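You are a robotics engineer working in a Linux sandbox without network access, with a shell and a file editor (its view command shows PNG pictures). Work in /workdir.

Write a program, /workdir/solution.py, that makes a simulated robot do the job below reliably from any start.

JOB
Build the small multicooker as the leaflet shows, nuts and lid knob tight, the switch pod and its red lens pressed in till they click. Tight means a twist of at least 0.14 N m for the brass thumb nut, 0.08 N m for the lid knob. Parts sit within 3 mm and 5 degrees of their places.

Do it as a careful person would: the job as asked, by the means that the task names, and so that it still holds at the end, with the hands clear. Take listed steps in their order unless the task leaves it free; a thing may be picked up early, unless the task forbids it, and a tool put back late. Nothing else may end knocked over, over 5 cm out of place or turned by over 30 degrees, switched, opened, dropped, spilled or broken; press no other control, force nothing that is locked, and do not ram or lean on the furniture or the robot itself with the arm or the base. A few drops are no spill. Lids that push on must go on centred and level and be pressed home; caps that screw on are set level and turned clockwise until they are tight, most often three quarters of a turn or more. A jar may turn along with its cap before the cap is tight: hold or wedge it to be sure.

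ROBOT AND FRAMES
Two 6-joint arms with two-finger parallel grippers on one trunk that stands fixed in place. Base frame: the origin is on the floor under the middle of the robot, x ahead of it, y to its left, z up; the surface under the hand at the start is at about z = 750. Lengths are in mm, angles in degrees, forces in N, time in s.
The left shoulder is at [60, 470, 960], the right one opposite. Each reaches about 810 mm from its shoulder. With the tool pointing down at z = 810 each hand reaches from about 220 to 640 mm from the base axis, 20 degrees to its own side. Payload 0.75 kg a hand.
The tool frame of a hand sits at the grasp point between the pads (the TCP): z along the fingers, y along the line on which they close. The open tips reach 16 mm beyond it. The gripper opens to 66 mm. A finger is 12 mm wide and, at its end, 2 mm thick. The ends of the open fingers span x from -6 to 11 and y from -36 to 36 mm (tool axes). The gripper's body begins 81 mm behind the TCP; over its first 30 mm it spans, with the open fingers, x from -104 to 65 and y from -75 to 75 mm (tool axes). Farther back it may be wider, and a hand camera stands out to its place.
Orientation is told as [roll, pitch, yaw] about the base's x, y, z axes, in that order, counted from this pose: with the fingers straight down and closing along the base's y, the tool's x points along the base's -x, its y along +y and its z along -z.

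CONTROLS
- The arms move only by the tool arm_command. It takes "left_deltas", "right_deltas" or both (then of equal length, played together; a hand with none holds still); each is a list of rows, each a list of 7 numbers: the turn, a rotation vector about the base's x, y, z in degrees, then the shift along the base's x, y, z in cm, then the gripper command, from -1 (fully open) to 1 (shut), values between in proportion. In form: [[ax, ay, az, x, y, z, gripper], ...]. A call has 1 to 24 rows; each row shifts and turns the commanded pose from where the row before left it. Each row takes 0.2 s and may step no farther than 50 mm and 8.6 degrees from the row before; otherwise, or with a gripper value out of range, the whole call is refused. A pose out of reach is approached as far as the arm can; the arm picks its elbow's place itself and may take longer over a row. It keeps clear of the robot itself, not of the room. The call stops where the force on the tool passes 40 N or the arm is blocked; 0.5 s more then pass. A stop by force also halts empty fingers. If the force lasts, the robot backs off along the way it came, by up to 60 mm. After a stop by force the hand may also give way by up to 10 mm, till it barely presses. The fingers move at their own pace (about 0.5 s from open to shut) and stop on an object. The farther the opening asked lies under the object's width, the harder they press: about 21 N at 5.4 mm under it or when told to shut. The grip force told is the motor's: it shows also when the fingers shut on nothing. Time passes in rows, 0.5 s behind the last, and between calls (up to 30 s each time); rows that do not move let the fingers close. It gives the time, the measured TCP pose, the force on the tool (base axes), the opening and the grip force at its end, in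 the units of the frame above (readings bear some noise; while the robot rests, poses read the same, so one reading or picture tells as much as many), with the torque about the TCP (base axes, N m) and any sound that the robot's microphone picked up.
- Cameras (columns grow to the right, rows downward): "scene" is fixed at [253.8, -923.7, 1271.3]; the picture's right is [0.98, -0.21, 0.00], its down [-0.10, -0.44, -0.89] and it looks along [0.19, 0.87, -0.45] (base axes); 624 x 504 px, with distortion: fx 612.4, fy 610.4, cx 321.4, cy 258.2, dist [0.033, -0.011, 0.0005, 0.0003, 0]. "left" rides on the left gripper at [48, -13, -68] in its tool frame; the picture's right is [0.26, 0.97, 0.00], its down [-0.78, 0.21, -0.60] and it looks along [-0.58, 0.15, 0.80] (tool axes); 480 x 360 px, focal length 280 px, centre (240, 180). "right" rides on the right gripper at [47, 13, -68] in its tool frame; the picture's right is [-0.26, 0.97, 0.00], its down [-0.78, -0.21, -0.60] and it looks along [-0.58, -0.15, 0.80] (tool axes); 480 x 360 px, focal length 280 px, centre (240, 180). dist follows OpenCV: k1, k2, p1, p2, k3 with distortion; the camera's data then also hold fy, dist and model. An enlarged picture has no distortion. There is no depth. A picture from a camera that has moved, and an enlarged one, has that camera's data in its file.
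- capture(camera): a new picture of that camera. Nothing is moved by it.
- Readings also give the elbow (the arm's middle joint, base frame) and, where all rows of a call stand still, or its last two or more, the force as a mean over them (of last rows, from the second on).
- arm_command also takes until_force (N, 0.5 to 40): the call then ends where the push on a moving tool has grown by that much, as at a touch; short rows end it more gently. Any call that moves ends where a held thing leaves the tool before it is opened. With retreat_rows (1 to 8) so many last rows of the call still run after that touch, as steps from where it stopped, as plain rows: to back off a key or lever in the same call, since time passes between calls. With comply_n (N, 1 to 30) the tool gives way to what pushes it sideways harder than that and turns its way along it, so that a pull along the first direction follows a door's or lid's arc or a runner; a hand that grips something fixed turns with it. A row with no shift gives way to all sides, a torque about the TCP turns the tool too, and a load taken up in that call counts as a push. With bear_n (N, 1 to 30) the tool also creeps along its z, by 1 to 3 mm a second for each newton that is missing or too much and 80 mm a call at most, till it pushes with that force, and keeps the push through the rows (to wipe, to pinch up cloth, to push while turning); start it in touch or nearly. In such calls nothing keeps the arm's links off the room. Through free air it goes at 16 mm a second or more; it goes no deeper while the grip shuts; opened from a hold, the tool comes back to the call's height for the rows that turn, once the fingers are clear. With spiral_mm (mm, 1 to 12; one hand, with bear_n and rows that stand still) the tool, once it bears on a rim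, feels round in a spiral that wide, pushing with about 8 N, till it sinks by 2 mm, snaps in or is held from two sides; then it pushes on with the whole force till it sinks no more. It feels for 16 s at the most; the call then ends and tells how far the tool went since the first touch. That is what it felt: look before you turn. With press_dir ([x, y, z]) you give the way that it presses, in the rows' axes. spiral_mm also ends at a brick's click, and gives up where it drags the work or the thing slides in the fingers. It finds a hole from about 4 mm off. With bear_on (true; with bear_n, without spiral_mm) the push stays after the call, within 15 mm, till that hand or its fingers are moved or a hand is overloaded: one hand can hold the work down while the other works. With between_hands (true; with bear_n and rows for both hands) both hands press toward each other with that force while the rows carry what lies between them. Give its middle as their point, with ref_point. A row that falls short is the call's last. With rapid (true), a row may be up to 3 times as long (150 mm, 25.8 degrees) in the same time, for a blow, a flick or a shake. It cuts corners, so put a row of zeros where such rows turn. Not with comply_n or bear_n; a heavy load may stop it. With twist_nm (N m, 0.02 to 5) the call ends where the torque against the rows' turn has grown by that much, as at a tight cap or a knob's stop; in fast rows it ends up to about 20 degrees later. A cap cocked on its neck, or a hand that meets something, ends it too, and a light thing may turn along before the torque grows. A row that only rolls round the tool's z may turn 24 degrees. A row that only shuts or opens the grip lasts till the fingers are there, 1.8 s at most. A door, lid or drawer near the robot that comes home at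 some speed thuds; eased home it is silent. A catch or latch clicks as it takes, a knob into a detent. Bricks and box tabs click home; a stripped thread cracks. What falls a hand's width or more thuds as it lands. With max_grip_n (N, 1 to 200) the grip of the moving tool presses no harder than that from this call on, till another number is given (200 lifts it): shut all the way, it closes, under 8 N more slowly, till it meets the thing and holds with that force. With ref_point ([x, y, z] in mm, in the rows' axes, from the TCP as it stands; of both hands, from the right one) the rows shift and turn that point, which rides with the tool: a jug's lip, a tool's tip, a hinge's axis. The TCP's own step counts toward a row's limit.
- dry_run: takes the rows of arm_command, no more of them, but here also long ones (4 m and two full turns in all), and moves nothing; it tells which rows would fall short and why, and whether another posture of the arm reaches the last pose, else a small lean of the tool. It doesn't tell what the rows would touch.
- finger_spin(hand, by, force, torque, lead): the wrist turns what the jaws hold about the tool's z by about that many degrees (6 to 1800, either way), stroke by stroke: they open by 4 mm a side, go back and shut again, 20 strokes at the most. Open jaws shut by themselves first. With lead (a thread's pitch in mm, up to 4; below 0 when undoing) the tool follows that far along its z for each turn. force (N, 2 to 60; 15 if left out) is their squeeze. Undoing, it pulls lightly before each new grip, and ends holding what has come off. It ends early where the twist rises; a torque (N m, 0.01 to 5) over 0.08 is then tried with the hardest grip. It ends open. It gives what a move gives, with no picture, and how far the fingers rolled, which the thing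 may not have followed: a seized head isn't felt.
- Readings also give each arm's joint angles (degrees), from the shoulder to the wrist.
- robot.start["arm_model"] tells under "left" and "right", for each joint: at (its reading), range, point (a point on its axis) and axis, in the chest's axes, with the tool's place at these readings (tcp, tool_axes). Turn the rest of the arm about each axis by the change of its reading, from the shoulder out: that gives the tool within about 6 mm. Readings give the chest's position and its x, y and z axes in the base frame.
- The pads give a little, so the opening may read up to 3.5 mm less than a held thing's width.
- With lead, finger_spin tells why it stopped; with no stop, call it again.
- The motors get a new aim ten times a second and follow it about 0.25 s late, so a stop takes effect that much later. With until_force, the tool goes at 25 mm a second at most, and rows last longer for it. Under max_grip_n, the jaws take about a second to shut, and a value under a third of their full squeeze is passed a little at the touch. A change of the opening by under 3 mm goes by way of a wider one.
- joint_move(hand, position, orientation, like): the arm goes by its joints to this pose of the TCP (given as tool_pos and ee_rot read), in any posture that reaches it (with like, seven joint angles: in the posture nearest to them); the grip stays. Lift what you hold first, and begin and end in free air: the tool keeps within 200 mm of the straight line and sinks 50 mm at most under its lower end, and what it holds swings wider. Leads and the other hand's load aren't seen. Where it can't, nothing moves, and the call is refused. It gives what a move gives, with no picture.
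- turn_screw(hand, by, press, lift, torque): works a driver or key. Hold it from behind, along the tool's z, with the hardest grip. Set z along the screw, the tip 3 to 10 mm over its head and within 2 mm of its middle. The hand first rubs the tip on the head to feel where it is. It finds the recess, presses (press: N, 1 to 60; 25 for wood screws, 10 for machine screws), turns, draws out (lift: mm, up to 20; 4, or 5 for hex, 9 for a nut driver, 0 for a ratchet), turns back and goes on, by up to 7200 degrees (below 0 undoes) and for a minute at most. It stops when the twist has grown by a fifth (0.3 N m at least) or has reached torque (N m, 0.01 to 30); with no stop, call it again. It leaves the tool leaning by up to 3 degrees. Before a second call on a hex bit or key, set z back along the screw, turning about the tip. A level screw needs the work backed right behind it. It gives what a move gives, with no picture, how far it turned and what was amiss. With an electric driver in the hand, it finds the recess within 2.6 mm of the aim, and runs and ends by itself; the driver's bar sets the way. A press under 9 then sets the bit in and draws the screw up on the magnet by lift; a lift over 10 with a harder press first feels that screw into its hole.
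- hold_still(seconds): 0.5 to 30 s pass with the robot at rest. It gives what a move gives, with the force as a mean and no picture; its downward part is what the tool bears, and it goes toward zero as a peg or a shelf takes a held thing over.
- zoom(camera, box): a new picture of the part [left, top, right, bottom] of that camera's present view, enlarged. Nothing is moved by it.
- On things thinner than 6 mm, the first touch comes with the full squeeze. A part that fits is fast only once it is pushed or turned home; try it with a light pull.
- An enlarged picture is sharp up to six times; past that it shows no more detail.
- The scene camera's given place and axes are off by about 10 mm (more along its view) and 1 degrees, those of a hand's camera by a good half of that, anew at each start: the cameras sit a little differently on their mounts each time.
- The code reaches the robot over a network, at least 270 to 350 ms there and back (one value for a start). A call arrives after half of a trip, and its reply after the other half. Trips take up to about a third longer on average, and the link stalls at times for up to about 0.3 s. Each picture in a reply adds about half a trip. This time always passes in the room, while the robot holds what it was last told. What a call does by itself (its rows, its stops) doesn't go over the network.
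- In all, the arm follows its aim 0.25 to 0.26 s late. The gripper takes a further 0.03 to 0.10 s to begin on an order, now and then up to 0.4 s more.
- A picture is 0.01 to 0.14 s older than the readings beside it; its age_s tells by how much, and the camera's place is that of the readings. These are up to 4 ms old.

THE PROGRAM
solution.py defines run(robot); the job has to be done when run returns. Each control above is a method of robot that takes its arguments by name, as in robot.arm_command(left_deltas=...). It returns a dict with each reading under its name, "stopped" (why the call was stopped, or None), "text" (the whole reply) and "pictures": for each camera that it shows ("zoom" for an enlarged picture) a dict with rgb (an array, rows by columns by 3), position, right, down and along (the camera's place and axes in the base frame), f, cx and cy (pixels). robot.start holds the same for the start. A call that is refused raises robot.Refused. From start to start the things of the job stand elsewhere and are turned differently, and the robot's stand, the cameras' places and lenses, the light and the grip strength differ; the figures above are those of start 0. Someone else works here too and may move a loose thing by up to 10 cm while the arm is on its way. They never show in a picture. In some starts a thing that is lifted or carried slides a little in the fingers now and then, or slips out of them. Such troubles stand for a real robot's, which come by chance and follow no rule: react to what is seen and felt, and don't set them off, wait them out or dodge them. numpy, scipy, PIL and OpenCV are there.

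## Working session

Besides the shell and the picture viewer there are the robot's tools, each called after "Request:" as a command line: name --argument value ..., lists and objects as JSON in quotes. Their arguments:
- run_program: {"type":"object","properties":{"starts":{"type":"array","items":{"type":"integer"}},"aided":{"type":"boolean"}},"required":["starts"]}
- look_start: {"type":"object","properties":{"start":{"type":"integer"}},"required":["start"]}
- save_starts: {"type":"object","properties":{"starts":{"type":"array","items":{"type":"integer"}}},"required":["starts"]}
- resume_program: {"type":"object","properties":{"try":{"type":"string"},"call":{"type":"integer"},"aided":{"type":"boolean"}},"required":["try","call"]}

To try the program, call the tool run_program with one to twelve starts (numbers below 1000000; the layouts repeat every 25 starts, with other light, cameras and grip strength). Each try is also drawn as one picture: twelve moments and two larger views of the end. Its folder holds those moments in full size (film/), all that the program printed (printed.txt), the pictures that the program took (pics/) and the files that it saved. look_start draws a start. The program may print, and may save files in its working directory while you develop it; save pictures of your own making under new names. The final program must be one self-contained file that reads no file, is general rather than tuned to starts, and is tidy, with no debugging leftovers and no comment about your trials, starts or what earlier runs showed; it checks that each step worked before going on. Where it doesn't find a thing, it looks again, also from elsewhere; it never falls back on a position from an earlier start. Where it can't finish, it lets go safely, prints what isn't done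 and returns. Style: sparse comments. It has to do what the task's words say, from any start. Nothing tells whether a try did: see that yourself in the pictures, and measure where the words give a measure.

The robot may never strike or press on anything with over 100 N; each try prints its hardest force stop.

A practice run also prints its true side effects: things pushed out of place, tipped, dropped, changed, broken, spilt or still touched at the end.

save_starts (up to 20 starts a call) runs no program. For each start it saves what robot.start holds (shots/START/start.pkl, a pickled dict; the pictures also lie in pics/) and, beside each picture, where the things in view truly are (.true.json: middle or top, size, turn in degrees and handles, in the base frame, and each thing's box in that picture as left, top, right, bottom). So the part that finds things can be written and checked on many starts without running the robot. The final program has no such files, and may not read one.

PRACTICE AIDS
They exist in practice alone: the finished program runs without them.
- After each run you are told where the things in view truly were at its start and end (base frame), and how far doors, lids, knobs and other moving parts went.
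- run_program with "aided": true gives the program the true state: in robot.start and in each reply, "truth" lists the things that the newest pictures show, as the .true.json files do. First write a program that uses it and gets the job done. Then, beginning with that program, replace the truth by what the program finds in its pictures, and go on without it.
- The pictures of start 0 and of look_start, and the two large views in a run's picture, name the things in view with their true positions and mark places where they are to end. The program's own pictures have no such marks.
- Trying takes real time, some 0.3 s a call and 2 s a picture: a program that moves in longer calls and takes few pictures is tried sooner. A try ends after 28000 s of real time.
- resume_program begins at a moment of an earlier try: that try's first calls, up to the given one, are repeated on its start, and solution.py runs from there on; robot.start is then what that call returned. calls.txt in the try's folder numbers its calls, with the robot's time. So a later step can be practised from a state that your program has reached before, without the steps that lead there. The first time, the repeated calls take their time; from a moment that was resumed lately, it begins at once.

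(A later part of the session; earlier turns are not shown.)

```bash
cd /workdir && cat src/j_job.py
```

```text
# ---------------------------------------------------------------- the job

class Thread:
    """The twist that a screwed part needs, its turns, the finger tips' height over its seat and how far they press down."""

    def __init__(self, twist, turns, tips, press):
        self.twist, self.turns, self.tips, self.press = twist, turns, tips, press


class Step:
    """A part, the part that takes it and its seat there.

    `entry` is the height over the seat at which it goes in, `free` that at which it is let go.
    A `loose` part has so much play that it has to be centred by sight; a `blind` one hides its seat.
    """

    def __init__(self, name, parent, seat, entry, free=0.0, thread=None, click=False, loose=False, blind=False):
        self.name, self.parent, self.seat, self.entry = name, parent, pose(seat), entry
        self.free, self.thread, self.click, self.loose, self.blind = free, thread, click, loose, blind


STEPS = [Step("spring", "base", (0, 0, 20.0), 5),
         *[Step("spacer", "base", (*post, 20.0), 27) for post in POSTS],
         Step("plate", "base", (0, 0, 34.0), 13),
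         *[Step("nut", "base", (*post, 39.0), 8, 6.3, Thread(0.14, 6.3, 11.5, 0)) for post in POSTS],
         Step("thermostat", "plate", (0, 0, -10.1), 12, 9),
         Step("shell", "base", (0, 0, 20.0), 7),
         Step("pod", "base", (-108, 0, 12.0), 9.5, 4, click=True),
         Step("lens", "pod", (0, 0, 40.0), 6, 3, click=True),
         Step("pot", "shell", (0, 0, 28.1), 60, loose=True),
         Step("lid", "pot", (0, 0, 69.3), 7, loose=True, blind=True),
         Step("knob", "lid", (0, 0, 33.1), 7.9, 2.0, Thread(0.08, 2.0, 15.0, 8), loose=True),
         Step("cup", "shell", (0, 101.8, 30.8), 15),
         Step("holder", "shell", (0, -101.85, 30.8), 15),
         Step("paddle", "holder", (0, 0, 2.0), 44)]


def step_of(name):
    return next(step for step in STEPS if step.name == name)


def seat_in_base(name):
    return np.eye(4) if name == "base" else seat_in_base(step_of(name).parent) @ step_of(name).seat


@functools.lru_cache(4)
def union(parts):
    """The shape made of these shapes at their offsets."""
    return Shape(*[piece.moved(np.array(offset)) for shape, offset in parts for piece in shape.pieces])


class Screwing:
    """A part that has been set on its thread: the hand that turns it, that hand's first pose and the degrees left."""

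    def __init__(self, step, hand):
        self.step, self.hand, self.thing, self.tool = step, hand, hand.held, hand.tool
        self.left, self.caught = 360.0 * step.thread.turns, False


class Job(Worker):
    """Builds the cooker."""

    def __init__(self, robot):
        super().__init__(robot)
        self.site, self.kept, self.done = None, [], 0
        self.screwing, self.adrift, self.trusted = None, False, False

    @property
    def base(self):
        return self.world.all("base")[0]

    def seat(self, step):
        return self.world.all(step.parent)[0].T @ step.seat

    def cooker(self, loose=False):
        """The shape of what is built, the loose parts only if asked for."""
        parts = [t for t in self.world.things if t is self.base or (t.built and (loose or not t.loose))]
        return union(tuple((t.shape, tuple(np.round(apply(inv(self.base.T), t.T[:3, 3]), 2))) for t in parts))

    # ---- getting over setbacks

    def insist(self, action, *arguments):
        """Does something, and tries again after a setback."""
        for left in range(8, -1, -1):
            try:
                return action(*arguments)
            except Exception as setback:
                print("Setback: %s" % setback)
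                if not left:
                    raise
                self.regain()

    def regain(self):
        """Takes the hands back from what they were at, and notes what they have lost."""
        for hand in self.hands:
            where = apply(hand.tool, TIP)
            if self.screwing and hand is self.screwing.hand:
                hand.held = None
            elif hand.held and not hand.gripping:
                hand.held.lose(where)
                hand.held = None
            if hand.held is None and hand.width == 0:
                self.rig.set_fingers(hand, hand.opening + SPARE, slack=True)
            if self.world and self.world.room(arm_balls(hand, hand.tool, carried_balls(hand)), [hand.held], 20.0).min() < 15:
                self.rig.line(hand, shifted(hand.tool, 25 * EZ) if hand.held else hover(hand.tool), 8.0, touching=True)

    def find_again(self):
        """Looks for the cooker if it seems to have moved, and for the parts that are lost."""
        world, base, things = self.world, self.base, self.world.things
        if self.adrift:
            whole = Thing(Kind("cooker", self.cooker(True), 1, []))
            world.things, world.obstacles[1:] = [t for t in things if not t.built] + [whole], [(whole.shape, base.T)]
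            try:
                self.find([whole], [], base.T[:3, 3])
            finally:
                world.things, world.obstacles[1:] = things, []
            self.shift_cooker(gap(base.T, whole.T), base.T[:3, 3])
            self.adrift, self.trusted, base.built = False, True, self.done > 0
        for thing in things:
            if thing.T is None:
                self.find([thing], [], thing.last)

    # ---- fetching

    def fetch(self, thing, step, aside=False):
        """Takes the part in the grip that gets it to the step's seat; with `aside`, only sets it down out of the way."""
        for _ in range(10):
            planner = Planner(self.world, self.hands, thing, self.kept)
            if planner.first[0].min() == np.inf:
                self.clear(*planner.blockers())
                continue
            seat = self.site @ seat_in_base(step.name) if aside else self.seat(step)
            move = planner.plan(shifted(seat, step.free * EZ), step.entry - step.free + 12, step.thread is not None, aside)
            if planner.holder or self.pick(thing, move):
                if move.final:
                    return move
                self.lay(thing, move)
                if aside:
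                    return None
        raise Setback("the %s does not get nearer to its place" % thing.kind.name)

    def clear(self, things, outline):
        """Sets these things down outside the outline."""
        kept, self.kept = self.kept, self.kept + [outline]
        try:
            for thing in things:
                self.fetch(thing, step_of(thing.kind.name), True)
        finally:
            self.kept = kept

    def place_base(self):
        """Slides the base to where one arm can work all round it."""
        world, base = self.world, self.base
        self.site = choose_site(world, self.hands)
        self.kept = [apply(self.site, np.r_[ring_points(125, 0, 24), BASE.points[::20]])]
        for _ in range(12):
            if norm(gap(base.T, self.site)) < 8:
                base.T = upright(base.T, MAT_Z)
                self.site, base.built = base.T, True
                return
            way = np.vstack([apply(T, BASE.points[::20]) for T in (base.T, self.site)])
            crowd = [t for t in world.things if t.kind.name not in ("base", "paddle") and in_the_way(t, base.T, self.site[None])[0]]
            if crowd:
                self.clear(sorted(crowd, key=lambda t: t.shape.radius)[:1], way)
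            else:
                self.slide(base)
        raise Setback("the base does not get to its place")

    def slide(self, base):
        planner, whole = Planner(self.world, self.hands, base, self.kept), gap(base.T, self.site)
        costs = np.array([planner.options(nudged(base.T, whole * share))[0][0] for share in np.linspace(0, 1, 7)])
        costs = costs[0] + np.maximum.accumulate(costs)[2:] + np.linspace(16, 0, 5)[:, None, None]
        demand(costs.min() < np.inf, "no hand can slide the base")
        k, h, g = np.unravel_index(costs.argmin(), costs.shape)
        hand, goal = self.hands[h], nudged(base.T, whole * (k + 2) / 6)
        if self.pick(base, Move(hand, planner.grips[g], goal, True)):
            try:
                self.line(hand, goal @ inv(hand.hold), 10.0, touching=True)
            finally:
                self.release(hand)
                base.T = upright(base.T, MAT_Z)
            self.confirm(base, hand)

    # ---- fitting

    def shows(self, fit):
        """Whether enough of the cooker is in sight to go by the fit; if it is, the cooker has to be there."""
        self.adrift = fit.length > 250 and fit.share < 0.28 and not self.trusted
        demand(not self.adrift, "the cooker is not where it was")
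        return fit.length > 250 and fit.share > 0.28

    def find_cooker(self, views, others):
        """Measures the base with what is firm on it as a whole."""
        T = self.base.T
        others = [(shape, U) for shape, U in others if not any(t.built and not t.loose and t.T is U for t in self.world.things)]
        stayed = snap(self.cooker(), views, T, spread_of([0.2, 0.2, 0.4], [1, 1, 0.6]), others, 1.6)
        moved = hunt(self.cooker(), views, T, spread_of([0.2, 0.2, 1.6], [4, 4, 0.6]), others, 8.0)
        fit = moved if moved.share > stayed.share + 0.07 else stayed
        if self.shows(fit):
            self.shift_cooker(gap(T, fit.T), T[:3, 3])

    def find_parent(self, step, views, others):
        """Measures the part that has the step's seat, and lets what is built follow it; returns the seat's pose."""
        parent = self.world.all(step.parent)[0]
        others = [(shape, T) for shape, T in others if shape is not parent.shape]
        play = 2.0 if parent.loose else 1.0
        spread = about(spread_of([0.25, 0.25, 0.5], [play, play, 0.5]), parent.T, self.seat(step)[:3, 3])
        fit = (hunt if parent.loose else snap)(parent.shape, views, parent.T, spread, others, 2 * play)
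        if fit.length < 150 or fit.share < 0.3 or step.blind:
            return self.seat(step)
        self.shift_cooker(gap(parent.T, fit.T), parent.T[:3, 3], parent.loose)
        return fit.T @ step.seat

    def shift_cooker(self, change, pivot, only_loose=False):
        for thing in self.world.things:
            if thing.built and (thing.loose or not only_loose):
                thing.T = nudged(thing.T, change * [0, 0, 1, 1, 1, 0], pivot)

    def line_up(self, step, hand):
        """Brings the held part just over its seat, looking at both; returns the pose that it is to get."""
        thing, radius, planned = hand.held, hand.held.shape.radius + 10, hand.hold
        for look in range(4):
            views = [self.look(hand)] if look == 0 or radius > 50 else []
            if radius <= 50:
                views.append(self.look_closely(hand, apply(hand.tool @ hand.hold, thing.kind.middle) - 5 * EZ, radius))
            self.size_up(hand, views[-1:], self.world.solids([thing]))
            slide = hand.hold @ inv(planned)
            demand(norm(turn_of(slide[:3, :3])) < 6 and norm(apply(slide, TIP) - TIP) < 3.5, "the %s has slid in the fingers" % step.name)
            T = hand.tool @ hand.hold
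            if look == 0:
                self.find_cooker(views, self.world.solids([thing]) + [(thing.shape, T)])
            seat = thing.kind.matched(self.find_parent(step, views, self.world.solids([thing]) + [(thing.shape, T)]), T)
            if step.thread:
                seat = pose(seat[:3, 3], turn_to(hand.tool[:3, 2], -EZ) @ T[:3, :3])
            over = shifted(seat, (step.entry + 4) * EZ)
            if look and norm(gap(T, over) * [1, 1, 1, 1, 1, 0.5]) < 1.2 + 0.5 * look:
                break
            self.line(hand, over @ inv(hand.hold), 6.0, point=over[:3, 3])
        return seat

    def lower(self, hand, seat, height, step=2.5):
        """Presses the held part toward this height over the seat; returns the height that it gets to."""
        goal = shifted(seat, height * EZ)
        self.line(hand, goal @ inv(hand.hold), step, point=goal[:3, 3], touching=True)
        return (hand.tool @ hand.hold)[2, 3] - seat[2, 3]

    def wiggle(self, hand, seat, level, radius):
        """Circles about the seat with the held part pressed toward this level."""
        sway = 0 if hand.held.kind.round else np.degrees(0.7 * radius / hand.held.shape.radius)
        Ts = [nudged(seat, np.r_[0, 0, sway * np.sin(2.5 * a), radius * np.cos(a), radius * np.sin(a), level])
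              for a in np.linspace(0, 2.4 * np.pi, 13)]
        stopped = self.rig.follow({hand: hand.readings_for(np.array(Ts) @ inv(hand.hold))}, rest=0, touching=True)
        demand(not stopped, stopped)

    def sink(self, step, hand, seat, height, radius):
        """Lowers the held part to this height over its seat, circling if it sticks; tells whether it got there."""
        limit = max(height + 3.3, step.entry - 10)
        reached = self.lower(hand, seat, height, 2.5 if height > step.entry - 15 else 5.0)
        if reached > limit and not self.rig.latched:
            self.wiggle(hand, seat, max(height, reached - 3.5), radius)
            reached = self.lower(hand, seat, height)
        return reached < limit or self.rig.latched

    def insert(self, step, hand):
        """Lowers the held part onto its seat; one that clicks is pressed harder and harder till it does."""
        rig, heights = self.rig, [step.entry - 4.5] * int(step.entry - step.free > 4) + [step.free - 2]
        for radius in (1.8, 2.6, 1.8, 3.2):
            seat, rig.sounds = self.line_up(step, hand), []
            if all(self.sink(step, hand, seat, height, radius) for height in heights) or (step.blind and radius > 3):
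                break
            self.line(hand, shifted(seat, (step.entry + 8) * EZ) @ inv(hand.hold), 5.0)
        else:
            raise Setback("the %s does not go in" % step.name)
        for depth in range(2, 21, 3):
            if step.click and (not rig.latched or ("pop" in rig.sounds and depth < 15)):
                self.lower(hand, seat, -depth)
        demand(rig.latched or not step.click, "the %s does not click" % step.name)

    # ---- screwing

    def roll_range(self, hand, tool):
        """The angles between which the wrist is free to roll with the tool at this pose."""
        angles, spin = np.arange(-160, 161, 10.0), hand.chain.side * hand.readings_for(tool)[5]
        balls = arm_balls(hand, tool @ pose(R=rot(2, angles - spin)), BODY_BALLS)[:, :len(BODY_BALLS)]
        barred = angles[self.world.room(balls).min(1) < 3]
        return barred[barred < spin].max(initial=-170) + 10, barred[barred > spin].min(initial=170) - 10

    def regrip(self, work, spin, offset):
        """Lets go of the part on its thread, rolls to `spin` and grips it anew.

        The part comes to lie `offset` from the wrist's axis, toward the middle of the pads.
        """
        step, hand, thing = work.step, work.hand, work.thing
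        self.rig.set_fingers(hand, hand.grip.opening, slack=True)
        hand.held = None
        self.rig.roll(hand, spin, 23)
        seat = self.seat(step)
        T = thing.T = shifted(seat, max(work.left, 0) / 360 * EZ)
        views = [self.look_closely(hand, thing.middle, thing.shape.radius + 11)]
        fit = snap(thing.shape, views, T, about(spread_of(0.5, [2.5, 2.5, 1.0]), T, T[:3, 3]), (), 4.0)
        if fit.share > 0.35:
            self.shift_cooker(gap(T, fit.T) * [0, 0, 0, 1, 1, 0], T[:3, 3], step.loose)
            thing.T = pose(np.r_[fit.T[:2, 3], T[2, 3]])
            work.caught |= work.left < 360 * (step.thread.turns - 1.2)
        elif not work.caught:
            self.screwing = None
            raise Setback("the %s does not show on its thread" % step.name)
        R = turn_to(hand.tool[:3, 2], -EZ) @ hand.tool[:3, :3]
        aim = np.r_[thing.T[:2, 3], seat[2, 3] + step.thread.tips] - R @ [offset, 0, TIP[2]]
        if step.loose:
            aim += np.clip(self.off_axis(thing) + R @ [offset, 0, 0], -1.5, 1.5)
        self.settle(hand, pose(aim, R), 6.0, 1.2)
        self.rig.set_fingers(hand, 0, slack=True)
        demand(hand.gripping, "the fingers missed the %s" % step.name)
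        hand.held, hand.hold = thing, inv(hand.tool) @ thing.T
        if step.thread.press:
            self.line(hand, shifted(hand.tool, -step.thread.press * EZ), 4.0, touching=True)

    def screw(self, work):
        """Turns the part down stroke by stroke till the twist rises, then tightens it."""
        hand, thread, rig = work.hand, work.step.thread, self.rig
        (low, high), idle, firm = self.roll_range(hand, work.tool), [0.05], 0
        if hand.held is None:
            self.travel(hand, shifted(work.tool, 30 * EZ))
            self.find_cooker([self.look(hand)], self.world.solids())
            self.regrip(work, low, 1.5)
        while True:
            before = hand.spin
            stopped = rig.roll(hand, high, 23 if work.left - (high - before) > 250 else 12, twist_nm=0.04)
            work.left -= hand.spin - before
            idle += [] if stopped else [hand.twist]
            for _ in range(4 if stopped or work.left < -400 else 0):
                self.regrip(work, min(hand.spin, high - 36), TIP[0])
                twists = []
                while len(twists) < 6 and max(twists, default=0) < 1.5 * thread.twist:
                    rig.roll(hand, hand.spin + 6, 2)
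                    twists.append(hand.twist - np.median(idle))
                firm += max(twists) > 1.1 * thread.twist
                if firm > 1:
                    return
                if max(twists) < 0.6 * thread.twist:
                    break
            demand(work.left > -1100, "the %s does not get tight" % work.step.name)
            self.regrip(work, low, 1.5)

    # ---- the whole

    def off_axis(self, thing):
        """The shift that brings the part onto the cooker's axis."""
        return (self.world.all("shell")[0].T - thing.T)[:3, 3] * [1, 1, 0]

    def inspect(self, step, thing, hand):
        """Tells whether the part lies on its seat, with a look from elsewhere in case of doubt."""
        shape, views, sights = thing.shape, [], []
        for look in range(2):
            if look or shape.radius > 60 or step.loose:
                hand, _ = self.look_at(thing.middle, 130 + shape.radius, sights)
            sights.append(unit(thing.middle - hand.camera[:3, 3]))
            views.append(self.look(hand))
            if shape.radius < 50:
                views.append(self.look_closely(hand, thing.middle, shape.radius + 14))
            self.find_cooker(views, self.world.solids())
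            self.find_parent(step, views, self.world.solids())
            seat, others = thing.kind.matched(self.seat(step), thing.T), self.world.solids([thing])
            play = 2.5 if step.loose else 1.0
            seated = hunt(shape, views, seat, spread_of([0.2, 0.2, 1], [play, play, 0.6]), others, 2.4 * play)
            Ts = [shifted(seated.T, EZ * height) for height in np.arange(0, min(step.entry, 30) + 3, 4.0)]
            fit = max((snap(shape, views, T, about(spread_of(2, [play, play, 2.5]), T, apply(T, thing.kind.middle)), others, 2.0)
                       for T in Ts), key=lambda f: f.share)
            off, thing.T = gap(seated.T, fit.T), fit.T
            lifted = off[5] + np.radians(norm(off[:2])) * norm(thing.kind.hull[:, :2]).max()
            if seated.share > 0.35 and (lifted < 3.5 or seated.share > fit.share - 0.03) and norm(gap(seat, seated.T)[3:]) < 2.6 * play:
                thing.T = pose(np.r_[seated.T[:2, 3], seat[2, 3]], self.seat(step)[:3, :3])
                return True
        return False

    def centre(self, step, thing):
        """Brings a loose part onto the cooker's axis: the fingers close about that place, but short of a grip."""
        for _ in range(5):
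            off = self.off_axis(thing)
            if norm(off) < 1.6:
                return
            planner = Planner(self.world, self.hands, thing, self.kept)
            cost, turn = (a[0] for a in planner.options(shifted(thing.T, off), push=unit(off)))
            h, g = np.unravel_index(cost.argmin(), cost.shape)
            hand, grip = self.hands[h], planner.grips[g]
            goal = shifted(thing.T, off) @ thing.kind.alike[turn[h, g]] @ grip.T
            hand.width = grip.opening + 2 * norm(off)
            self.travel(hand, hover(goal))
            self.look(hand)
            self.settle(hand, hover(goal, 0.3), 20.0, 2.5)
            self.settle(hand, goal, 8.0, 0.6)
            for width in (grip.width + 1.5, grip.opening):
                self.rig.set_fingers(hand, width)
            self.back_off(hand)
            self.inspect(step, thing, hand)

    def mount(self, step):
        """Fetches a part for the step and sets it on its seat; returns the part and the hand that still holds it."""
        loose = [thing for thing in self.world.all(step.name) if not thing.built]
        held = [hand.held for hand in self.hands if hand.held in loose]
        thing = (held or sorted(loose, key=lambda t: norm(t.middle - self.seat(step)[:3, 3])))[0]
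        move = self.fetch(thing, step)
        self.travel(move.hand, shifted(move.goal, (step.entry - step.free + 12) * EZ) @ inv(move.hand.hold))
        self.insert(step, move.hand)
        return thing, move.hand

    def build(self, step):
        self.find_again()
        if not self.base.built:
            self.place_base()
        thing, hand = (self.screwing.thing, self.screwing.hand) if self.screwing else self.mount(step)
        if step.thread:
            self.screwing = self.screwing or Screwing(step, hand)
            self.screw(self.screwing)
        self.release(hand)
        demand(self.rig.latched or not step.click, "the %s has come loose again" % step.name)
        if not self.inspect(step, thing, hand):
            if step.blind:
                pot = self.world.all("pot")[0]
                pot.T = pose(np.r_[thing.T[:2, 3] + 2.5 * unit(thing.T[:2, 2]), pot.T[2, 3]])
            demand(step.click or (step.thread and self.screwing.left < 500), "the %s is not on its seat" % step.name)
            thing.T = self.seat(step)
        thing.built, thing.loose = True, step.loose
        self.screwing, self.trusted = None, False

    def work(self):
        if self.world is None:
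            self.insist(self.survey)
        for step in STEPS[self.done:]:
            self.insist(self.build, step)
            self.done += 1
            if step.loose:
                self.insist(self.centre, step, self.world.all(step.name)[0])

    def withdraw(self):
        """Sets down what is still held, and parks both hands."""
        for hand in self.hands:
            if hand.held:
                self.fetch(hand.held, step_of(hand.held.kind.name), True)
        for hand in self.hands if self.world else ():
            self.travel(hand, parking(hand))


def run(robot):
    job = Job(robot)
    try:
        job.work()
        print("The multicooker is built.")
    except Exception as setback:
        print("Not done: %s (%s)" % (", ".join(step.name for step in STEPS[job.done:]), setback))
        job.regain()
    try:
        job.insist(job.withdraw)
    except Exception as setback:
        print("The hands are not parked (%s)" % setback)
```

```bash
cd /workdir && cat src/f_parts.py src/h_plan.py
```

```text
# ---------------------------------------------------------------- the parts
# Each shape stands on z = 0 as it does in the cooker; the pod's side is toward -x.

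POSTS = [rot(2, a)[:2, 0] * 66.0 for a in (0, 120, 240)]


def mirrored(points):
    return [(x, side * y, z) for x, y, z in points for side in (1, -1)]


BASE = Shape(
    Turned(GREEN, [(77.0, 3.9), (86.0, 3.9, 1), (86.0, 19.9, 1), (78.8, 19.9), (78.8, 25.9), (77.0, 25.9)]),
    Turned(STEEL, [(0, 0), (60, 0), (60, 3.9), (77.0, 3.9), (77.0, 20.0), (15.5, 20.0), (15.5, 25.0), (13.6, 25.0), (13.6, 20.0), (0, 20.0)]),
    *[Turned(STEEL, [(0, 20.0), (3, 20.0), (3, 45.8), (1.8, 47.0), (0, 47.0)], at) for at in POSTS],
    *walls(GREEN, (-125.6, -90.4), (-28.6, 28.6), (11.1, 21.1), 1.9),
    box(GREEN, (-128.2, -80), (-31.2, 31.2), (4.7, 11.1)),
    Block(GREEN, mirrored([(x, y, z) for x in (-86.5, -78.9) for y, z in ((14.8, 18.9), (14.8, 22.9), (12.0, 27.0))])))
SPACER = Shape(Turned(PALE, [(4.6, 0), (7.95, 0), (7.95, 14), (4.6, 14), (3.6, 13), (3.6, 1)]))
SPRING = Shape(Turned(STEEL, [(9.7, 0), (11.9, 0), (11.9, 15.8), (9.7, 15.8)]))
PLATE = Shape(
    Turned(STEEL, [(19.3, 0), (50.0, 0, 2), (50.0, 14.0, 1), (19.3, 14.0, 0.8)]),
    *[Turned(STEEL, [(3.8, 0), (9.2, 0), (9.2, 5.0), (3.8, 5.0)], at) for at in POSTS],
    *[box(STEEL, (46, 61), (-7.7, 7.7), (0, 4.9), turn) for turn in (0, 120, 240)])
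NUT = Shape(Turned(BRASS, [(4.3, 0), (9.1, 0), (9.85, 2.5), (9.85, 15.5), (9.1, 18), (4.3, 18), (3.3, 17.4), (3.3, 0.6)]))
THERMOSTAT = Shape(Turned(BRASS, [(0, 12.0), (16.0, 12.0), (16.0, 23.0, 1), (0, 23.0)]),
                   Turned(DARK, [(0, 0), (6.3, 0), (7.8, 1.5), (7.8, 12.0), (0, 12.0)]))
SHELL = Shape(
    Turned(PALE, [(81.4, 0), (85.0, 0), (85.0, 80.0), (81.4, 80.0)]),
    Turned(GREEN, [(74.6, 77.8), (81.5, 77.8), (81.5, 80.0), (85.25, 80.0), (85.25, 88), (74.6, 88)]),
    *walls(GREEN, (-21.8, 21.8), (86.0, 117.6), (30.8, 46.0), 2), box(GREEN, (-21.8, 21.8), (83, 117.9), (28.0, 30.8)),
    *walls(GREEN, (-31.7, 31.7), (-113.6, -90.1), (30.8, 46.0), 2), box(GREEN, (-31.7, 31.7), (-113.9, -83), (28.0, 30.8)))
POD = Shape(box(PALE, (-13.85, 13.85), (-24.9, 24.9), (0, 39.4)),
            Turned(PALE, [(8.4, 39.4), (10.05, 39.4), (10.05, 45.9), (8.4, 45.9)]),
            box(GREEN, (-20.7, -13.85), (-11.9, 11.9), (17.2, 22.8)))
LENS = Shape(Turned(RED, [(0, 0), (6.95, 0, 0.7), (6.95, 14.0), (6.45, 16.7), (4.95, 18.95), (2.7, 20.45), (0, 21)]))
POT = Shape(Turned(DARK, [(0, 0), (34.0, 0), (43.0, 4), (50.2, 11), (56.8, 23), (64.5, 39), (69.9, 57), (71.4, 76.3), (68.4, 76.3),
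                          (66.9, 57), (61.6, 40), (54, 24), (47.6, 13), (41, 6.6), (33, 3), (0, 3)]))
LID = Shape(Turned(STEEL, [(0, 0), (66.9, 0), (66.9, 7.0), (75.1, 7.0), (75.1, 9.0), (45.2, 18.0), (11.0, 21.2),
                           (11.0, 33.1), (3, 33.1), (3, 40), (2, 41), (0, 41)]))
KNOB = Shape(Turned(GREEN, [(3.3, 0), (11.0, 0), (11.0, 13.0), (16.7, 13.0), (16.7, 19.5), (15.05, 25), (0, 25), (0, 10), (3.3, 10)]))
CUP = Shape(*walls(STEEL, (-18, 18), (-12, 12), (2, 36), 2.0), box(STEEL, (-18, 18), (-12, 12), (0, 2)))
HOLDER = Shape(*walls(PINK, (-28, 28), (-8, 8), (2, 46), 2.0), box(PINK, (-28, 28), (-8, 8), (0, 2)))
PADDLE = Shape(
    Block(PALE, mirrored([(s * x, 3.1, z) for s in (1, -1) for x, z in ((17, 0), (23, 8), (23, 45), (8, 68))])),
    Block(PALE, mirrored([(s * x, 4, z) for s in (1, -1) for x, z in ((8, 68), (10, 125), (8.3, 130.7), (3, 134.7))])))

# The mat and what is fixed on it, about the place where the base is laid out.
MAT_LOW, MAT_HIGH = np.array([-175.5, -441.0]), np.array([183.5, 441.0])
MAT = Shape(box(BLUE, *zip(MAT_LOW, MAT_HIGH), (-12, 0)))
STAND = np.array([149.0, 0, 0])
FIXTURES = Shape(
    Turned(WOOD, [(10.0, 0), (15.0, 0), (15.0, 14.0), (10.0, 14.0)], (-73.0, 172.0)),
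    *[Turned(WOOD, [(0, 0), (2.5, 0), (2.5, 12.0), (0, 12.0)], (-135.0, y)) for y in (142.0, 190.0, 238.0)],
    *walls(WOOD, (141.0, 159.0), (-28.0, 28.0), (0, 25.0), 4.0))


# ---------------------------------------------------------------- the hand, in the tool's frame

TIP = np.array([2.7, 0, 16.0])
BLADE = np.array([(-2.3, 0, 16), (7.7, 0, 16), (-2.3, 1.5, 16), (7.7, 1.5, 16), (17.2, 22, -30), (-18, 22, -30),
                  (22.3, 6.7, -55), (-26.5, 6.7, -55), (22.3, 27, -55), (-26.5, 27, -55)])
KNUCKLE = np.array([(x, y, z) for x, z in ((16, -33), (30, -42), (33, -58), (0, -58)) for y in (5, 28)], float)


def finger_corners(opening, grown=0.0, pieces=(BLADE, KNUCKLE)):
    return [(p + grown * np.sign(p - p[:4].mean(0) + EZ) + EY * opening / 2) * [1, side, 1]
            for p in pieces for side in (1, -1)]


OPEN_FINGERS = Shape(*[Block(DARK, corners, False) for corners in finger_corners(FULL_OPEN, pieces=[BLADE])])
FINGER = Shape(*[Block(DARK, corners) for corners in finger_corners(0, 1.2)[::2]])


def finger_balls():
    balls = []
    for z in (15, 12, 8, 3, -4, -13, -25, -38, -52, -66):
        back = 16 - z
        radius = min(0.8 + 0.17 * back, 11)
        low, high = -2.3 - 0.34 * min(back, 70) + radius, 7.7 + 0.21 * back + 8 * (z < -30) - radius
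        balls += [(x, s * (0.095 * back + radius), z, radius + 0.06 * back) for x in np.linspace(low, high, 3) for s in (1, -1)]
    return np.array(balls)


FINGER_BALLS = finger_balls()
BODY_BALLS = np.array(
    [(-2, y, -88, 30) for y in range(-56, 57, 28)] + [(51, y, -79, 19) for y in (-13, 13)]
    + [(30, 0, -88, 24), (-5, 0, -120, 40), (-3, 0, -160, 38), (0, 0, -200, 40)]
    + [(x, y, z, 22) for x, z in ((-98, -111), (-77, -121), (-52, -124)) for y in (-11, 11)], float)


def hand_balls(opening):
    """Balls (x, y, z, radius) that cover the hand with some room to spare."""
    return np.r_[FINGER_BALLS + np.sign(FINGER_BALLS) * [0, opening / 2, 0, 0], BODY_BALLS]


# ---------------------------------------------------------------- how parts rest and are held

SPARE = 9.0


class Grip:
    """The tool's pose in a part's frame, the width between the fingers there and what speaks against it."""

    def __init__(self, T, width, cost=0.0):
        self.T, self.width, self.cost = T, width, cost
        self.opening = min(width + SPARE, FULL_OPEN)


LEANS = np.arange(-90, 90.1, 7.5)


def pinches(point, width, yaws=(0,), leans=LEANS, beyond=3.0, cost=0.0, frame=np.eye(3)):
    """Grips whose finger tips reach `beyond` the point."""
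    return [Grip(pose(point - R @ (TIP - beyond * EZ), R), width, cost)
            for yaw in yaws for lean in leans for R in [frame @ tool_axes(yaw, lean)]]


def rim_pinches(radius, z, width, beyond, slope=0.0, around=360):
    """Grips across a rim, their tips sloping inward by `slope`."""
    return [grip for a in range(0, around, 15) for grip in pinches(
        rot(2, a) @ [radius, 0, z], width, (90, 270), np.arange(-45, 61, 7.5), beyond, frame=rot(2, a) @ rot(1, slope))]


def screw_pinch(z, width):
    """The upright grip that has the part on the wrist's axis and the finger tips at this height."""
    return [Grip(pose([0, 0, z + TIP[2]], tool_axes(0)), width)]


def end_pinches(height):
    return pinches(EZ * height / 2, height, leans=(0,), cost=2.0, frame=rot(0, 90))


class Kind:
    """A sort of part: its shape, the poses in which it looks alike, the ways it can rest and be held."""

    def __init__(self, name, shape, turns, grips, rests=(), reversible=False):
        self.name, self.shape, self.turns, self.reversible = name, shape, turns, reversible
        self.round, self.middle = turns == 24, EZ * shape.centre
        self.alike = pose((0, 0, 0), rot(2, np.arange(turns) * 360 / turns))
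        if reversible:
            self.alike = np.r_[self.alike, self.alike @ pose(2 * self.middle, rot(0, 180))]
        self.rests, self.sway = [np.eye(3)] + list(rests), 1.5 if name == "paddle" else 0.4
        self.candidates = grips
        self.hull = shape.points[ConvexHull(shape.points).vertices]
        points = shape.points[::len(shape.points) // 200 + 1]
        self.balls = np.c_[points, np.full(len(points), np.clip(shape.radius / 15, 1, 6))]

    def grips(self):
        """Those grips which the open hand can take without touching the part."""
        def free(grip):
            balls = np.vstack([hand_balls(grip.opening) - [0, 0, back, 0] for back in (0, 10, 25)])
            return np.all(self.shape.distance(apply(grip.T, balls[:, :3]), 45) > balls[:, 3])
        return [grip for grip in self.candidates if free(grip)]

    def matched(self, T, like):
        """Of the poses that look the same as T, the one turned most like `like`."""
        Ts = T @ self.alike
        T = Ts[np.einsum("nij,ij->n", Ts[:, :3, :3], like[:3, :3]).argmax()]
        M = T[:3, :3].T @ like[:3, :3]
        return T @ pose(R=rot(2, self.round * np.degrees(np.arctan2(M[1, 0] - M[0, 1], M[0, 0] + M[1, 1]))))

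    def headings(self, rest, step):
        """The turns about the vertical that make it look different when it rests in this way."""
        if abs(rest[2, 2]) > 0.99:
            return np.zeros(1) if self.round else np.arange(0, 360 / self.turns, step)
        return np.arange(0, 180 if self.reversible else 360, step)


LYING, ON_EDGE, UPENDED = rot(0, 90), rot(1, 90), rot(0, 180)
QUARTERS = (0, 90, 180, 270)
KINDS = {kind.name: kind for kind in (
    Kind("base", BASE, 1, pinches([-108, 0, 15.6], 57.2, (0, 180), np.arange(-30, 46, 7.5), 1.5)),
    Kind("shell", SHELL, 1, rim_pinches(79.9, 82, 10.6, 14, -1.5)),
    Kind("pot", POT, 24, rim_pinches(69.0, 70, 3.0, 4.5, 8.5, 15), [UPENDED]),
    Kind("lid", LID, 24, pinches([0, 0, 26.5], 22) + pinches([0, 0, 28.0], 22, cost=1)),
    Kind("plate", PLATE, 3, rim_pinches(34.6, 9, 30.7, 3.5, around=120)),
    Kind("paddle", PADDLE, 2, pinches([0, 0, 118.0], 8, beyond=6) + pinches([0, 0, 118.0], 19.5, (90,), beyond=5, cost=0.5)
         + pinches([0, 0, 120.0], 20.5, (79, 101), beyond=6, cost=2)
         + pinches([0, 0, 120.0], 21, (68, 112), beyond=7, cost=4) + pinches([0, 0, 120.0], 21, (60, 120), beyond=8, cost=7), [LYING]),
    Kind("holder", HOLDER, 2, pinches([0, 0, 38.0], 16, beyond=4) + pinches([0, 0, 36.0], 56, (90,), beyond=4)
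         + pinches([0, 0, 25.0], 56, (90,), cost=1), [LYING, ON_EDGE, UPENDED]),
    Kind("pod", POD, 1, pinches([0, 0, 30.0], 50, (0, 180), beyond=5) + pinches([0, 0, 34.0], 28, (90, 270), beyond=5, cost=0.5)
         + pinches([0, 0, 34.0], 33, (70, 110, 250, 290), cost=8) + pinches([0, 0, 34.0], 55, (-18, 18, 162, 198), cost=8),
         [ON_EDGE.T, LYING, LYING.T, ON_EDGE]),
    Kind("cup", CUP, 2, pinches([0, 0, 28.0], 24, beyond=4) + pinches([0, 0, 28.0], 36, (90,), beyond=4)
         + pinches([0, 0, 20.0], 24, cost=1) + pinches([0, 0, 20.0], 36, (90,), cost=1), [LYING, ON_EDGE, UPENDED]),
    Kind("knob", KNOB, 24, screw_pinch(13.5, 33.6) + pinches([0, 0, 18.0], 33.6, leans=np.arange(-180, 180, 7.5)), [UPENDED, LYING, rot(0, 66)]),
    Kind("thermostat", THERMOSTAT, 24, pinches([0, 0, 19.0], 32, beyond=2.5)
         + pinches([0, 0, 17.5], 32, leans=np.arange(-180, 180, 7.5), cost=1), [UPENDED, rot(0, 53), LYING]),
    Kind("nut", NUT, 24, screw_pinch(10.5, 19.6) + pinches([0, 0, 13.0], 19.6) + pinches([0, 0, 9.0], 19.6, cost=1) + end_pinches(18), [LYING], True),
    Kind("lens", LENS, 24, pinches([0, 0, 13.0], 14, beyond=2.5) + pinches([0, 0, 10.0], 14, leans=np.arange(-180, 180, 7.5), cost=1),
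         [LYING]),
    Kind("spring", SPRING, 24, pinches([0, 0, 11.0], 23.6) + pinches([0, 0, 12.5], 23.6, beyond=2, cost=0.5)
         + end_pinches(16), [LYING], True),
    Kind("spacer", SPACER, 24, pinches([0, 0, 8.0], 16, beyond=2.5) + end_pinches(14), [LYING], True))}
COUNTS = {name: 3 if name in ("nut", "spacer") else 1 for name in KINDS}


# ---------------------------------------------------------------- planning

class Setback(Exception):
    """Something did not work out, and may be tried again."""


def hover(T, share=1.0):
    """Where the tool waits before it goes to the pose T."""
    return shifted(T, share * (15 * EZ - 45 * T[..., :3, 2]))


def arm_balls(hand, T, balls):
    """The balls that ride on the tool at the poses T, and those of the forearm."""
    elbow, wrist = (p[..., None, :] for p in hand.chain.links(hand.readings_for(T))[3:5])
    forearm = wrist + np.linspace(0.15, 1, 6)[:, None] * (elbow - wrist)
    centres = np.concatenate([apply(T, balls[..., :3]), forearm], -2)
    radii = np.concatenate([balls[..., 3:], np.full(balls.shape[:-2] + (6, 1), 38.0)], -2)
    return np.concatenate([centres, np.broadcast_to(radii, centres.shape[:-1] + (1,))], -1)


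def carried_balls(hand):
    balls = hand_balls(max(hand.width, hand.opening))
    if hand.held is None:
        return balls
    load = hand.held.kind.balls
    return np.r_[balls, np.c_[apply(hand.hold, load[:, :3]), load[:, 3]]]


def strain(hand, T):
    """How awkward the tool poses T are for the arm: infinite where it cannot take them."""
    q = hand.readings_for(T)
    beyond = np.maximum(np.maximum([-120, -80, 50, 0, 30, -90] - q, q - [120, 58, 150, 0, 110, 90]), 0)
    cost = np.sum((beyond / [30, 6, 16, 60, 12, 35]) ** 2, -1)
    return np.where(np.all((q > JOINT_LOW + 0.5) & (q < JOINT_HIGH - 0.5), -1), cost, np.inf)


def route(world, hand, goal, step):
    """Joint readings that lead up, across and down to the goal, no higher than need be."""
    start, balls, skip = hand.tool, carried_balls(hand), [hand.held]

    def leg(T, q, pace, straight=True):
        return np.clip(hand.track(T, q, pace, straight), JOINT_LOW, JOINT_HIGH)

    def room(way, balls):
        return world.room(arm_balls(hand, hand.tool_at(way), balls), skip, within=15.0).min()

    best = -np.inf, None
    for height in np.arange(max(start[2, 3], goal[2, 3]), 1150, 20.0):
        above = [shifted(T, EZ * (height - T[2, 3])) for T in (start, goal)]
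        up = leg(above[0], hand.q, step)
        for straight in (True, False)[hand.held is None:]:
            across = np.r_[up[-1:], leg(above[1], up[-1], 15.0, straight)]
            least = room(across, balls) if np.abs(np.diff(across, axis=0)).max() < 20 else -np.inf
            if least > best[0]:
                across = leg(above[1], up[-1], step, straight)
                best = least, np.r_[up, up[-1:], across, across[-1:], leg(goal, across[-1], min(step, 30.0))]
        if best[0] > 12:
            break
    if best[0] < 2:
        raise Setback("there is no free way for the %s arm" % hand.name)
    return best[1]


def vantage(world, hands, point, distance, avoid=()):
    """The hand and the tool pose for a look at the point, along another line than those in `avoid`."""
    R = tool_axes(np.arange(0, 360, 20.0)[:, None], np.arange(-36, 37, 9.0)).reshape(-1, 3, 3)
    options = []
    for hand, far in itertools.product(hands, (1, 1.25, 1.6)):
        mount = hand.rig.cal.mount(hand.name)
        sight = R @ mount[:3, :3] @ unit(np.array([0, -0.15, 1]))
        T = pose(point - far * distance * sight - R @ mount[:3, 3], R)
        cost = strain(hand, T) + ((np.degrees(np.arccos(-sight[:, 2])) - 18) / 14) ** 2 + 8 * (far - 1)
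        cost += norm(hand.readings_for(T) - hand.q) / 150 + sum(4 * np.exp((sight @ line - 1) * 12) for line in avoid)
        options += [(cost[k], hand, T[k], sight[k]) for k in np.nonzero(cost < np.inf)[0]]
    for _, hand, T, sight in sorted(options, key=lambda o: o[0]):
        if world.room(arm_balls(hand, T, hand_balls(FULL_OPEN)), within=25.0).min() > 20:
            return hand, T, sight
    raise Setback("a place cannot be looked at")


class Move:
    """One way to carry a part: the hand, its grip (a pose in the part's frame) and the pose that the part gets."""

    def __init__(self, hand, grip, goal, final):
        self.hand, self.grip, self.goal, self.final = hand, grip, goal, final


class Planner:
    """Finds how to get a part to a pose, setting it down on the way where the grip or the hand has to change."""
    DETOUR = 6.0

    def __init__(self, world, hands, thing, kept):
        self.world, self.hands, self.thing, self.kind, self.kept = world, hands, thing, thing.kind, kept
        self.ignored = [thing]
        self.holder = next((hand for hand in hands if hand.held is thing), None)
        self.grips = thing.kind.grips + ([Grip(inv(self.holder.hold), self.holder.grip.width)] if self.holder else [])
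        self.poses = np.array([grip.T for grip in self.grips])
        self.balls = np.array([hand_balls(grip.opening) for grip in self.grips])

    def crowding(self, hand, T, index):
        """What it costs that other things are near as the hand goes to the poses T with these grips."""
        room = np.full(len(T), 12.0)
        for poses in (T, hover(T, 0.25), hover(T, 0.6), hover(T), shifted(T, 25 * EZ)):
            for live in np.array_split(np.nonzero(room > 0.7)[0], len(T) // 300 + 1):
                if len(live):
                    balls = arm_balls(hand, poses[live], self.balls[index[live]])
                    room[live] = np.minimum(room[live], self.world.room(balls, self.ignored, within=5.0).min(1))
        return np.where((room > 0.7) & hand.reaches(hover(T)), (np.maximum(4.5 - room, 0) / 2) ** 2, np.inf)

    def options(self, T, shifts=np.zeros((1, 3)), checked=True, lift=0.0, push=None):
        """For the part at T moved by each shift: the cost of each hand and grip, and the look-alike turn to go with it.

        With `lift`, the part has to be fitted there from that far above; with `push`, the fingers are to close that way.
        """
        tools = T @ self.kind.alike[:, None] @ self.poses
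        lowest = (np.einsum("sgk,gnk->sgn", tools[..., 2, :3], self.balls[..., :3]) - self.balls[..., 3]).min(2) + tools[..., 2, 3]
        ground = TABLE_Z if checked else apply(T, self.kind.hull)[:, 2].min()
        turn, index = np.nonzero((lowest > ground + 0.7) & (tools[..., 2, 2] < 0.05) & (np.abs(tools[..., 2, 1]) < 0.55))
        tools = tools[turn, index]
        own = np.array([grip.cost for grip in self.grips])[index] + ((180 - tilt_of(tools)) / (15 if lift else 28)) ** 2 + 25 * tools[:, 2, 1] ** 2
        if push is not None:
            own += 100 * (1 - np.abs(tools[:, :3, 1] @ push)) + 4 * ((tools[:, :3, 3] - T[:3, 3]) @ push > 30)
        cost = np.full((len(shifts), len(self.hands), len(self.kind.alike), len(self.grips)), np.inf, np.float32)
        for h, hand in enumerate(self.hands if len(tools) else ()):
            found = own + strain(hand, shifted(tools, shifts[:, None]))
            if lift:
                found += 3 * strain(hand, shifted(tools, lift * EZ))
            live = np.nonzero(found[0] < np.inf)[0]
            if checked and len(live):
                found[0, live] += self.crowding(hand, tools[live], index[live])
            cost[:, h, turn, index] = found
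        return cost.min(2), cost.argmin(2)

    def first(self):
        """The options for taking the part from where it is."""
        if self.holder is None:
            return [a[0] for a in self.options(self.thing.T)]
        cost = np.full((len(self.hands), len(self.grips)), np.inf)
        cost[self.hands.index(self.holder), -1] = 0
        return cost, np.zeros(cost.shape, int)

    def blockers(self):
        """The loose things that keep every hand from the part, and the outline of the room that the hand then needs."""
        thing = self.thing
        near = [t for t in self.world.things if t is not thing and t.T is not None and not t.built
                and norm(t.middle - thing.middle) < t.shape.radius + 200]
        near.sort(key=lambda t: t.shape.radius)
        self.ignored = [thing] + near
        if self.options(thing.T)[0].min() == np.inf:
            raise Setback("no hand can get at the %s" % thing.kind.name)
        for other in near[::-1]:
            self.ignored.remove(other)
            if self.options(thing.T)[0].min() == np.inf:
                self.ignored.append(other)
        cost, turn = (a[0] for a in self.options(thing.T))
        h, g = np.unravel_index(cost.argmin(), cost.shape)
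        T = thing.T @ self.kind.alike[turn[h, g]] @ self.poses[g]
        balls = arm_balls(self.hands[h], T, self.balls[g])[:-4]
        return self.ignored[1:], np.vstack([balls[:, :3] + (balls[:, 3:] + 5) * out for out in ring_points(1, 0, 8)])

    def stages(self, rests):
        """Free places on the table: the part's poses there, their costs, and the options at each."""
        world, kind, found = self.world, self.kind, []
        space, spots = world.open_space([self.thing], self.kept), world.spots(10.0).reshape(-1, 3)
        spots = spots[np.min([norm((spots - hand.chain.shoulder)[:, :2]) for hand in self.hands], 0) < 680]
        square = (spots[:, :2] // 60) @ [1, 100]
        for rest, yaw in ((rest, yaw) for rest in rests for yaw in kind.headings(rest, 30)):
            T = shifted(world.laid(kind, rot(2, yaw) @ rest, world.origin), -world.origin)
            outline = apply(T, kind.hull) * [1, 1, 0]
            outline = outline[cv2.convexHull(np.float32(outline[:, :2]), returnPoints=False)[:, 0]]
            outline = np.vstack([outline[::len(outline) // 24 + 1] * k for k in np.linspace(0, 1, int(kind.shape.radius / 18) + 2)])
            free = space(spots[:, None] + outline).min(1)
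            level = np.where(world.inset(spots) > 0, world.inset(spots[:, None] + 0.8 * outline).min(1),
                             -world.inset(spots[:, None] + outline).max(1)) > 8
            price = np.where(level & (free > 12), (np.maximum(45 - free, 0) / 20) ** 2 + 0.5 * (spots[:, 2] < MAT_Z), np.inf)
            order = np.argsort(price)[:np.sum(price < np.inf)]
            chosen = order[np.unique(square[order], return_index=True)[1]]
            if len(chosen):
                cost, turn = self.options(shifted(T, spots[chosen[0]]), spots[chosen] - spots[chosen[0]], False)
                found += zip(shifted(T, spots[chosen]), price[chosen], cost, turn)
        return found

    def plan(self, goal, lift, screwed=False, aside=False):
        """The first move toward the goal; with `aside`, one that ends on the table."""
        last, last_turn = (a[0] for a in self.options(goal, checked=not aside, lift=lift))
        if screwed:
            last[:, 1:] = np.inf
        first, first_turn = self.first

        def move(h, g, T, turn, final):
            before = self.kind.alike[first_turn[h, g]]
            grip = Grip(before @ self.poses[g], self.grips[g].width)
            return Move(self.hands[h], grip, T @ self.kind.alike[turn[h, g]] @ inv(before), final)

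        direct = first + last + (np.inf if aside else 0)
        least, best = direct.min(), move(*np.unravel_index(direct.argmin(), direct.shape), goal, last_turn, True)
        standing = [] if self.kind.name == "paddle" else self.kind.rests[:1]
        for rests in (standing, standing + [R for R in self.kind.rests if abs(R[2, 2]) < 0.1]):
            if least > self.DETOUR + first.min() + last.min() + 2 and (rests is standing or least == np.inf):
                found = self.detour(self.stages(rests), first, last, least)
                if found:
                    least, best = found[0], move(*found[1:], False)
        if least == np.inf:
            raise Setback("no hand can take the %s to its place" % self.kind.name)
        return best

    def detour(self, stages, first, last, limit):
        """The cheapest way over the stages, if under the limit: its cost, then hand, grip, pose and turns of its first move."""
        if not stages:
            return None
        poses, price, cost, turn = (np.array(column) for column in zip(*stages))
        checked = set()
        for _ in range(40):
            ahead, chain = last, []
            for _ in range(3):
                onward = (cost + ahead).reshape(len(cost), -1)
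                landing = cost + (onward.min(1) + price + self.DETOUR)[:, None, None]
                chain.append((landing.argmin(0), landing.min(0) < last, onward.argmin(1)))
                ahead = np.minimum(last, landing.min(0))
            total = first + landing.min(0)
            if not total.min() < limit:
                return None
            h, g = held = np.unravel_index(total.argmin(), total.shape)
            used = []
            for stage, staged, onward in chain[::-1]:
                if used and not staged[held]:
                    break
                used.append(stage[held])
                held = np.unravel_index(onward[used[-1]], total.shape)
            if checked.issuperset(used):
                return total.min(), h, g, poses[used[0]], turn[used[0]]
            for k in set(used) - checked:
                cost[k], turn[k] = (a[0] for a in self.options(poses[k]))
                checked.add(k)
        return None


def swept_gap(points, start, sites):
    """How far each point stays from the base as it slides from the pose `start` to each of the sites."""
    gaps = []
    for centre, radius in (([0, 0, 0], 87), ([-108, 0, 0], 38)):
        a, run = apply(start, centre)[:2], (apply(sites, [centre])[:, :, :2] - apply(start, centre)[:2])
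        share = np.clip(np.sum((points[:, :2] - a) * run, -1) / (np.sum(run * run, -1) + 1e-9), 0, 1)
        gaps.append(norm(points[:, :2] - a - share[..., None] * run) - radius)
    return np.minimum(*gaps)


def in_the_way(thing, start, sites):
    """For each site, whether the thing would hinder the base on its way there or the cooker's growth."""
    points = apply(thing.T, thing.kind.hull[::len(thing.kind.hull) // 40 + 1])
    early = thing.kind.name in ("spring", "spacer", "plate", "nut", "thermostat")
    moving = norm(sites[:, :3, 3] - start[:3, 3]) > 5
    near = norm(points[:, :2] - sites[:, None, :2, 3]).min(1) < (0 if early else 100 if thing.kind.name == "shell" else 122)
    return near | (moving & (swept_gap(points, start, sites).min(1) < 8))


def choose_site(world, hands):
    """A pose for the base in which one arm reaches the posts and the lid's knob with its tool upright."""
    start = world.all("base")[0].T
    steps = np.array(list(itertools.product(range(-90, 61, 10), range(-345, 346, 15), range(-24, 25, 12))), float)
    sites = pose(start[:3, 3] + steps * [1, 1, 0], rot(2, steps[:, 2]) @ start[:3, :3])
    tools = pose(apply(sites, [(*post, 66) for post in POSTS] + [(0, 0, 180)]), tool_axes(0))
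    elbows = [hand.readings_for(tools)[..., 2].min(1) for hand in hands]
    cost = np.min([np.where(e > 34, (np.maximum(60 - e, 0) / 9) ** 2, np.inf) for e in elbows], 0)
    cost += norm(steps[:, :2]) / 100 + (steps[:, 2] / 24) ** 2 + 2 * steps.any(1)
    cost[(world.inset(sites[:, :3, 3]) < 95) | (world.inset(apply(sites, [(-108, 0, 0)])[:, 0]) < 5)] = np.inf
    sites, cost = sites[cost < np.inf], cost[cost < np.inf]
    fixtures = FIXTURES.points[::20] + world.origin
    cost[swept_gap(fixtures, start, sites).min(1) < 8] += 100
    for thing in world.things:
        if thing.kind.name == "paddle":
            cost += (np.maximum(200 - norm((sites[:, :3, 3] - thing.middle)[:, :2]), 0) / 25) ** 2
        elif thing.kind.name != "base":
            cost += in_the_way(thing, start, sites) * (1.5 + (thing.shape.radius / 35) ** 2 + 10 * (thing.kind.name == "shell"))
    return sites[cost.argmin()]
```

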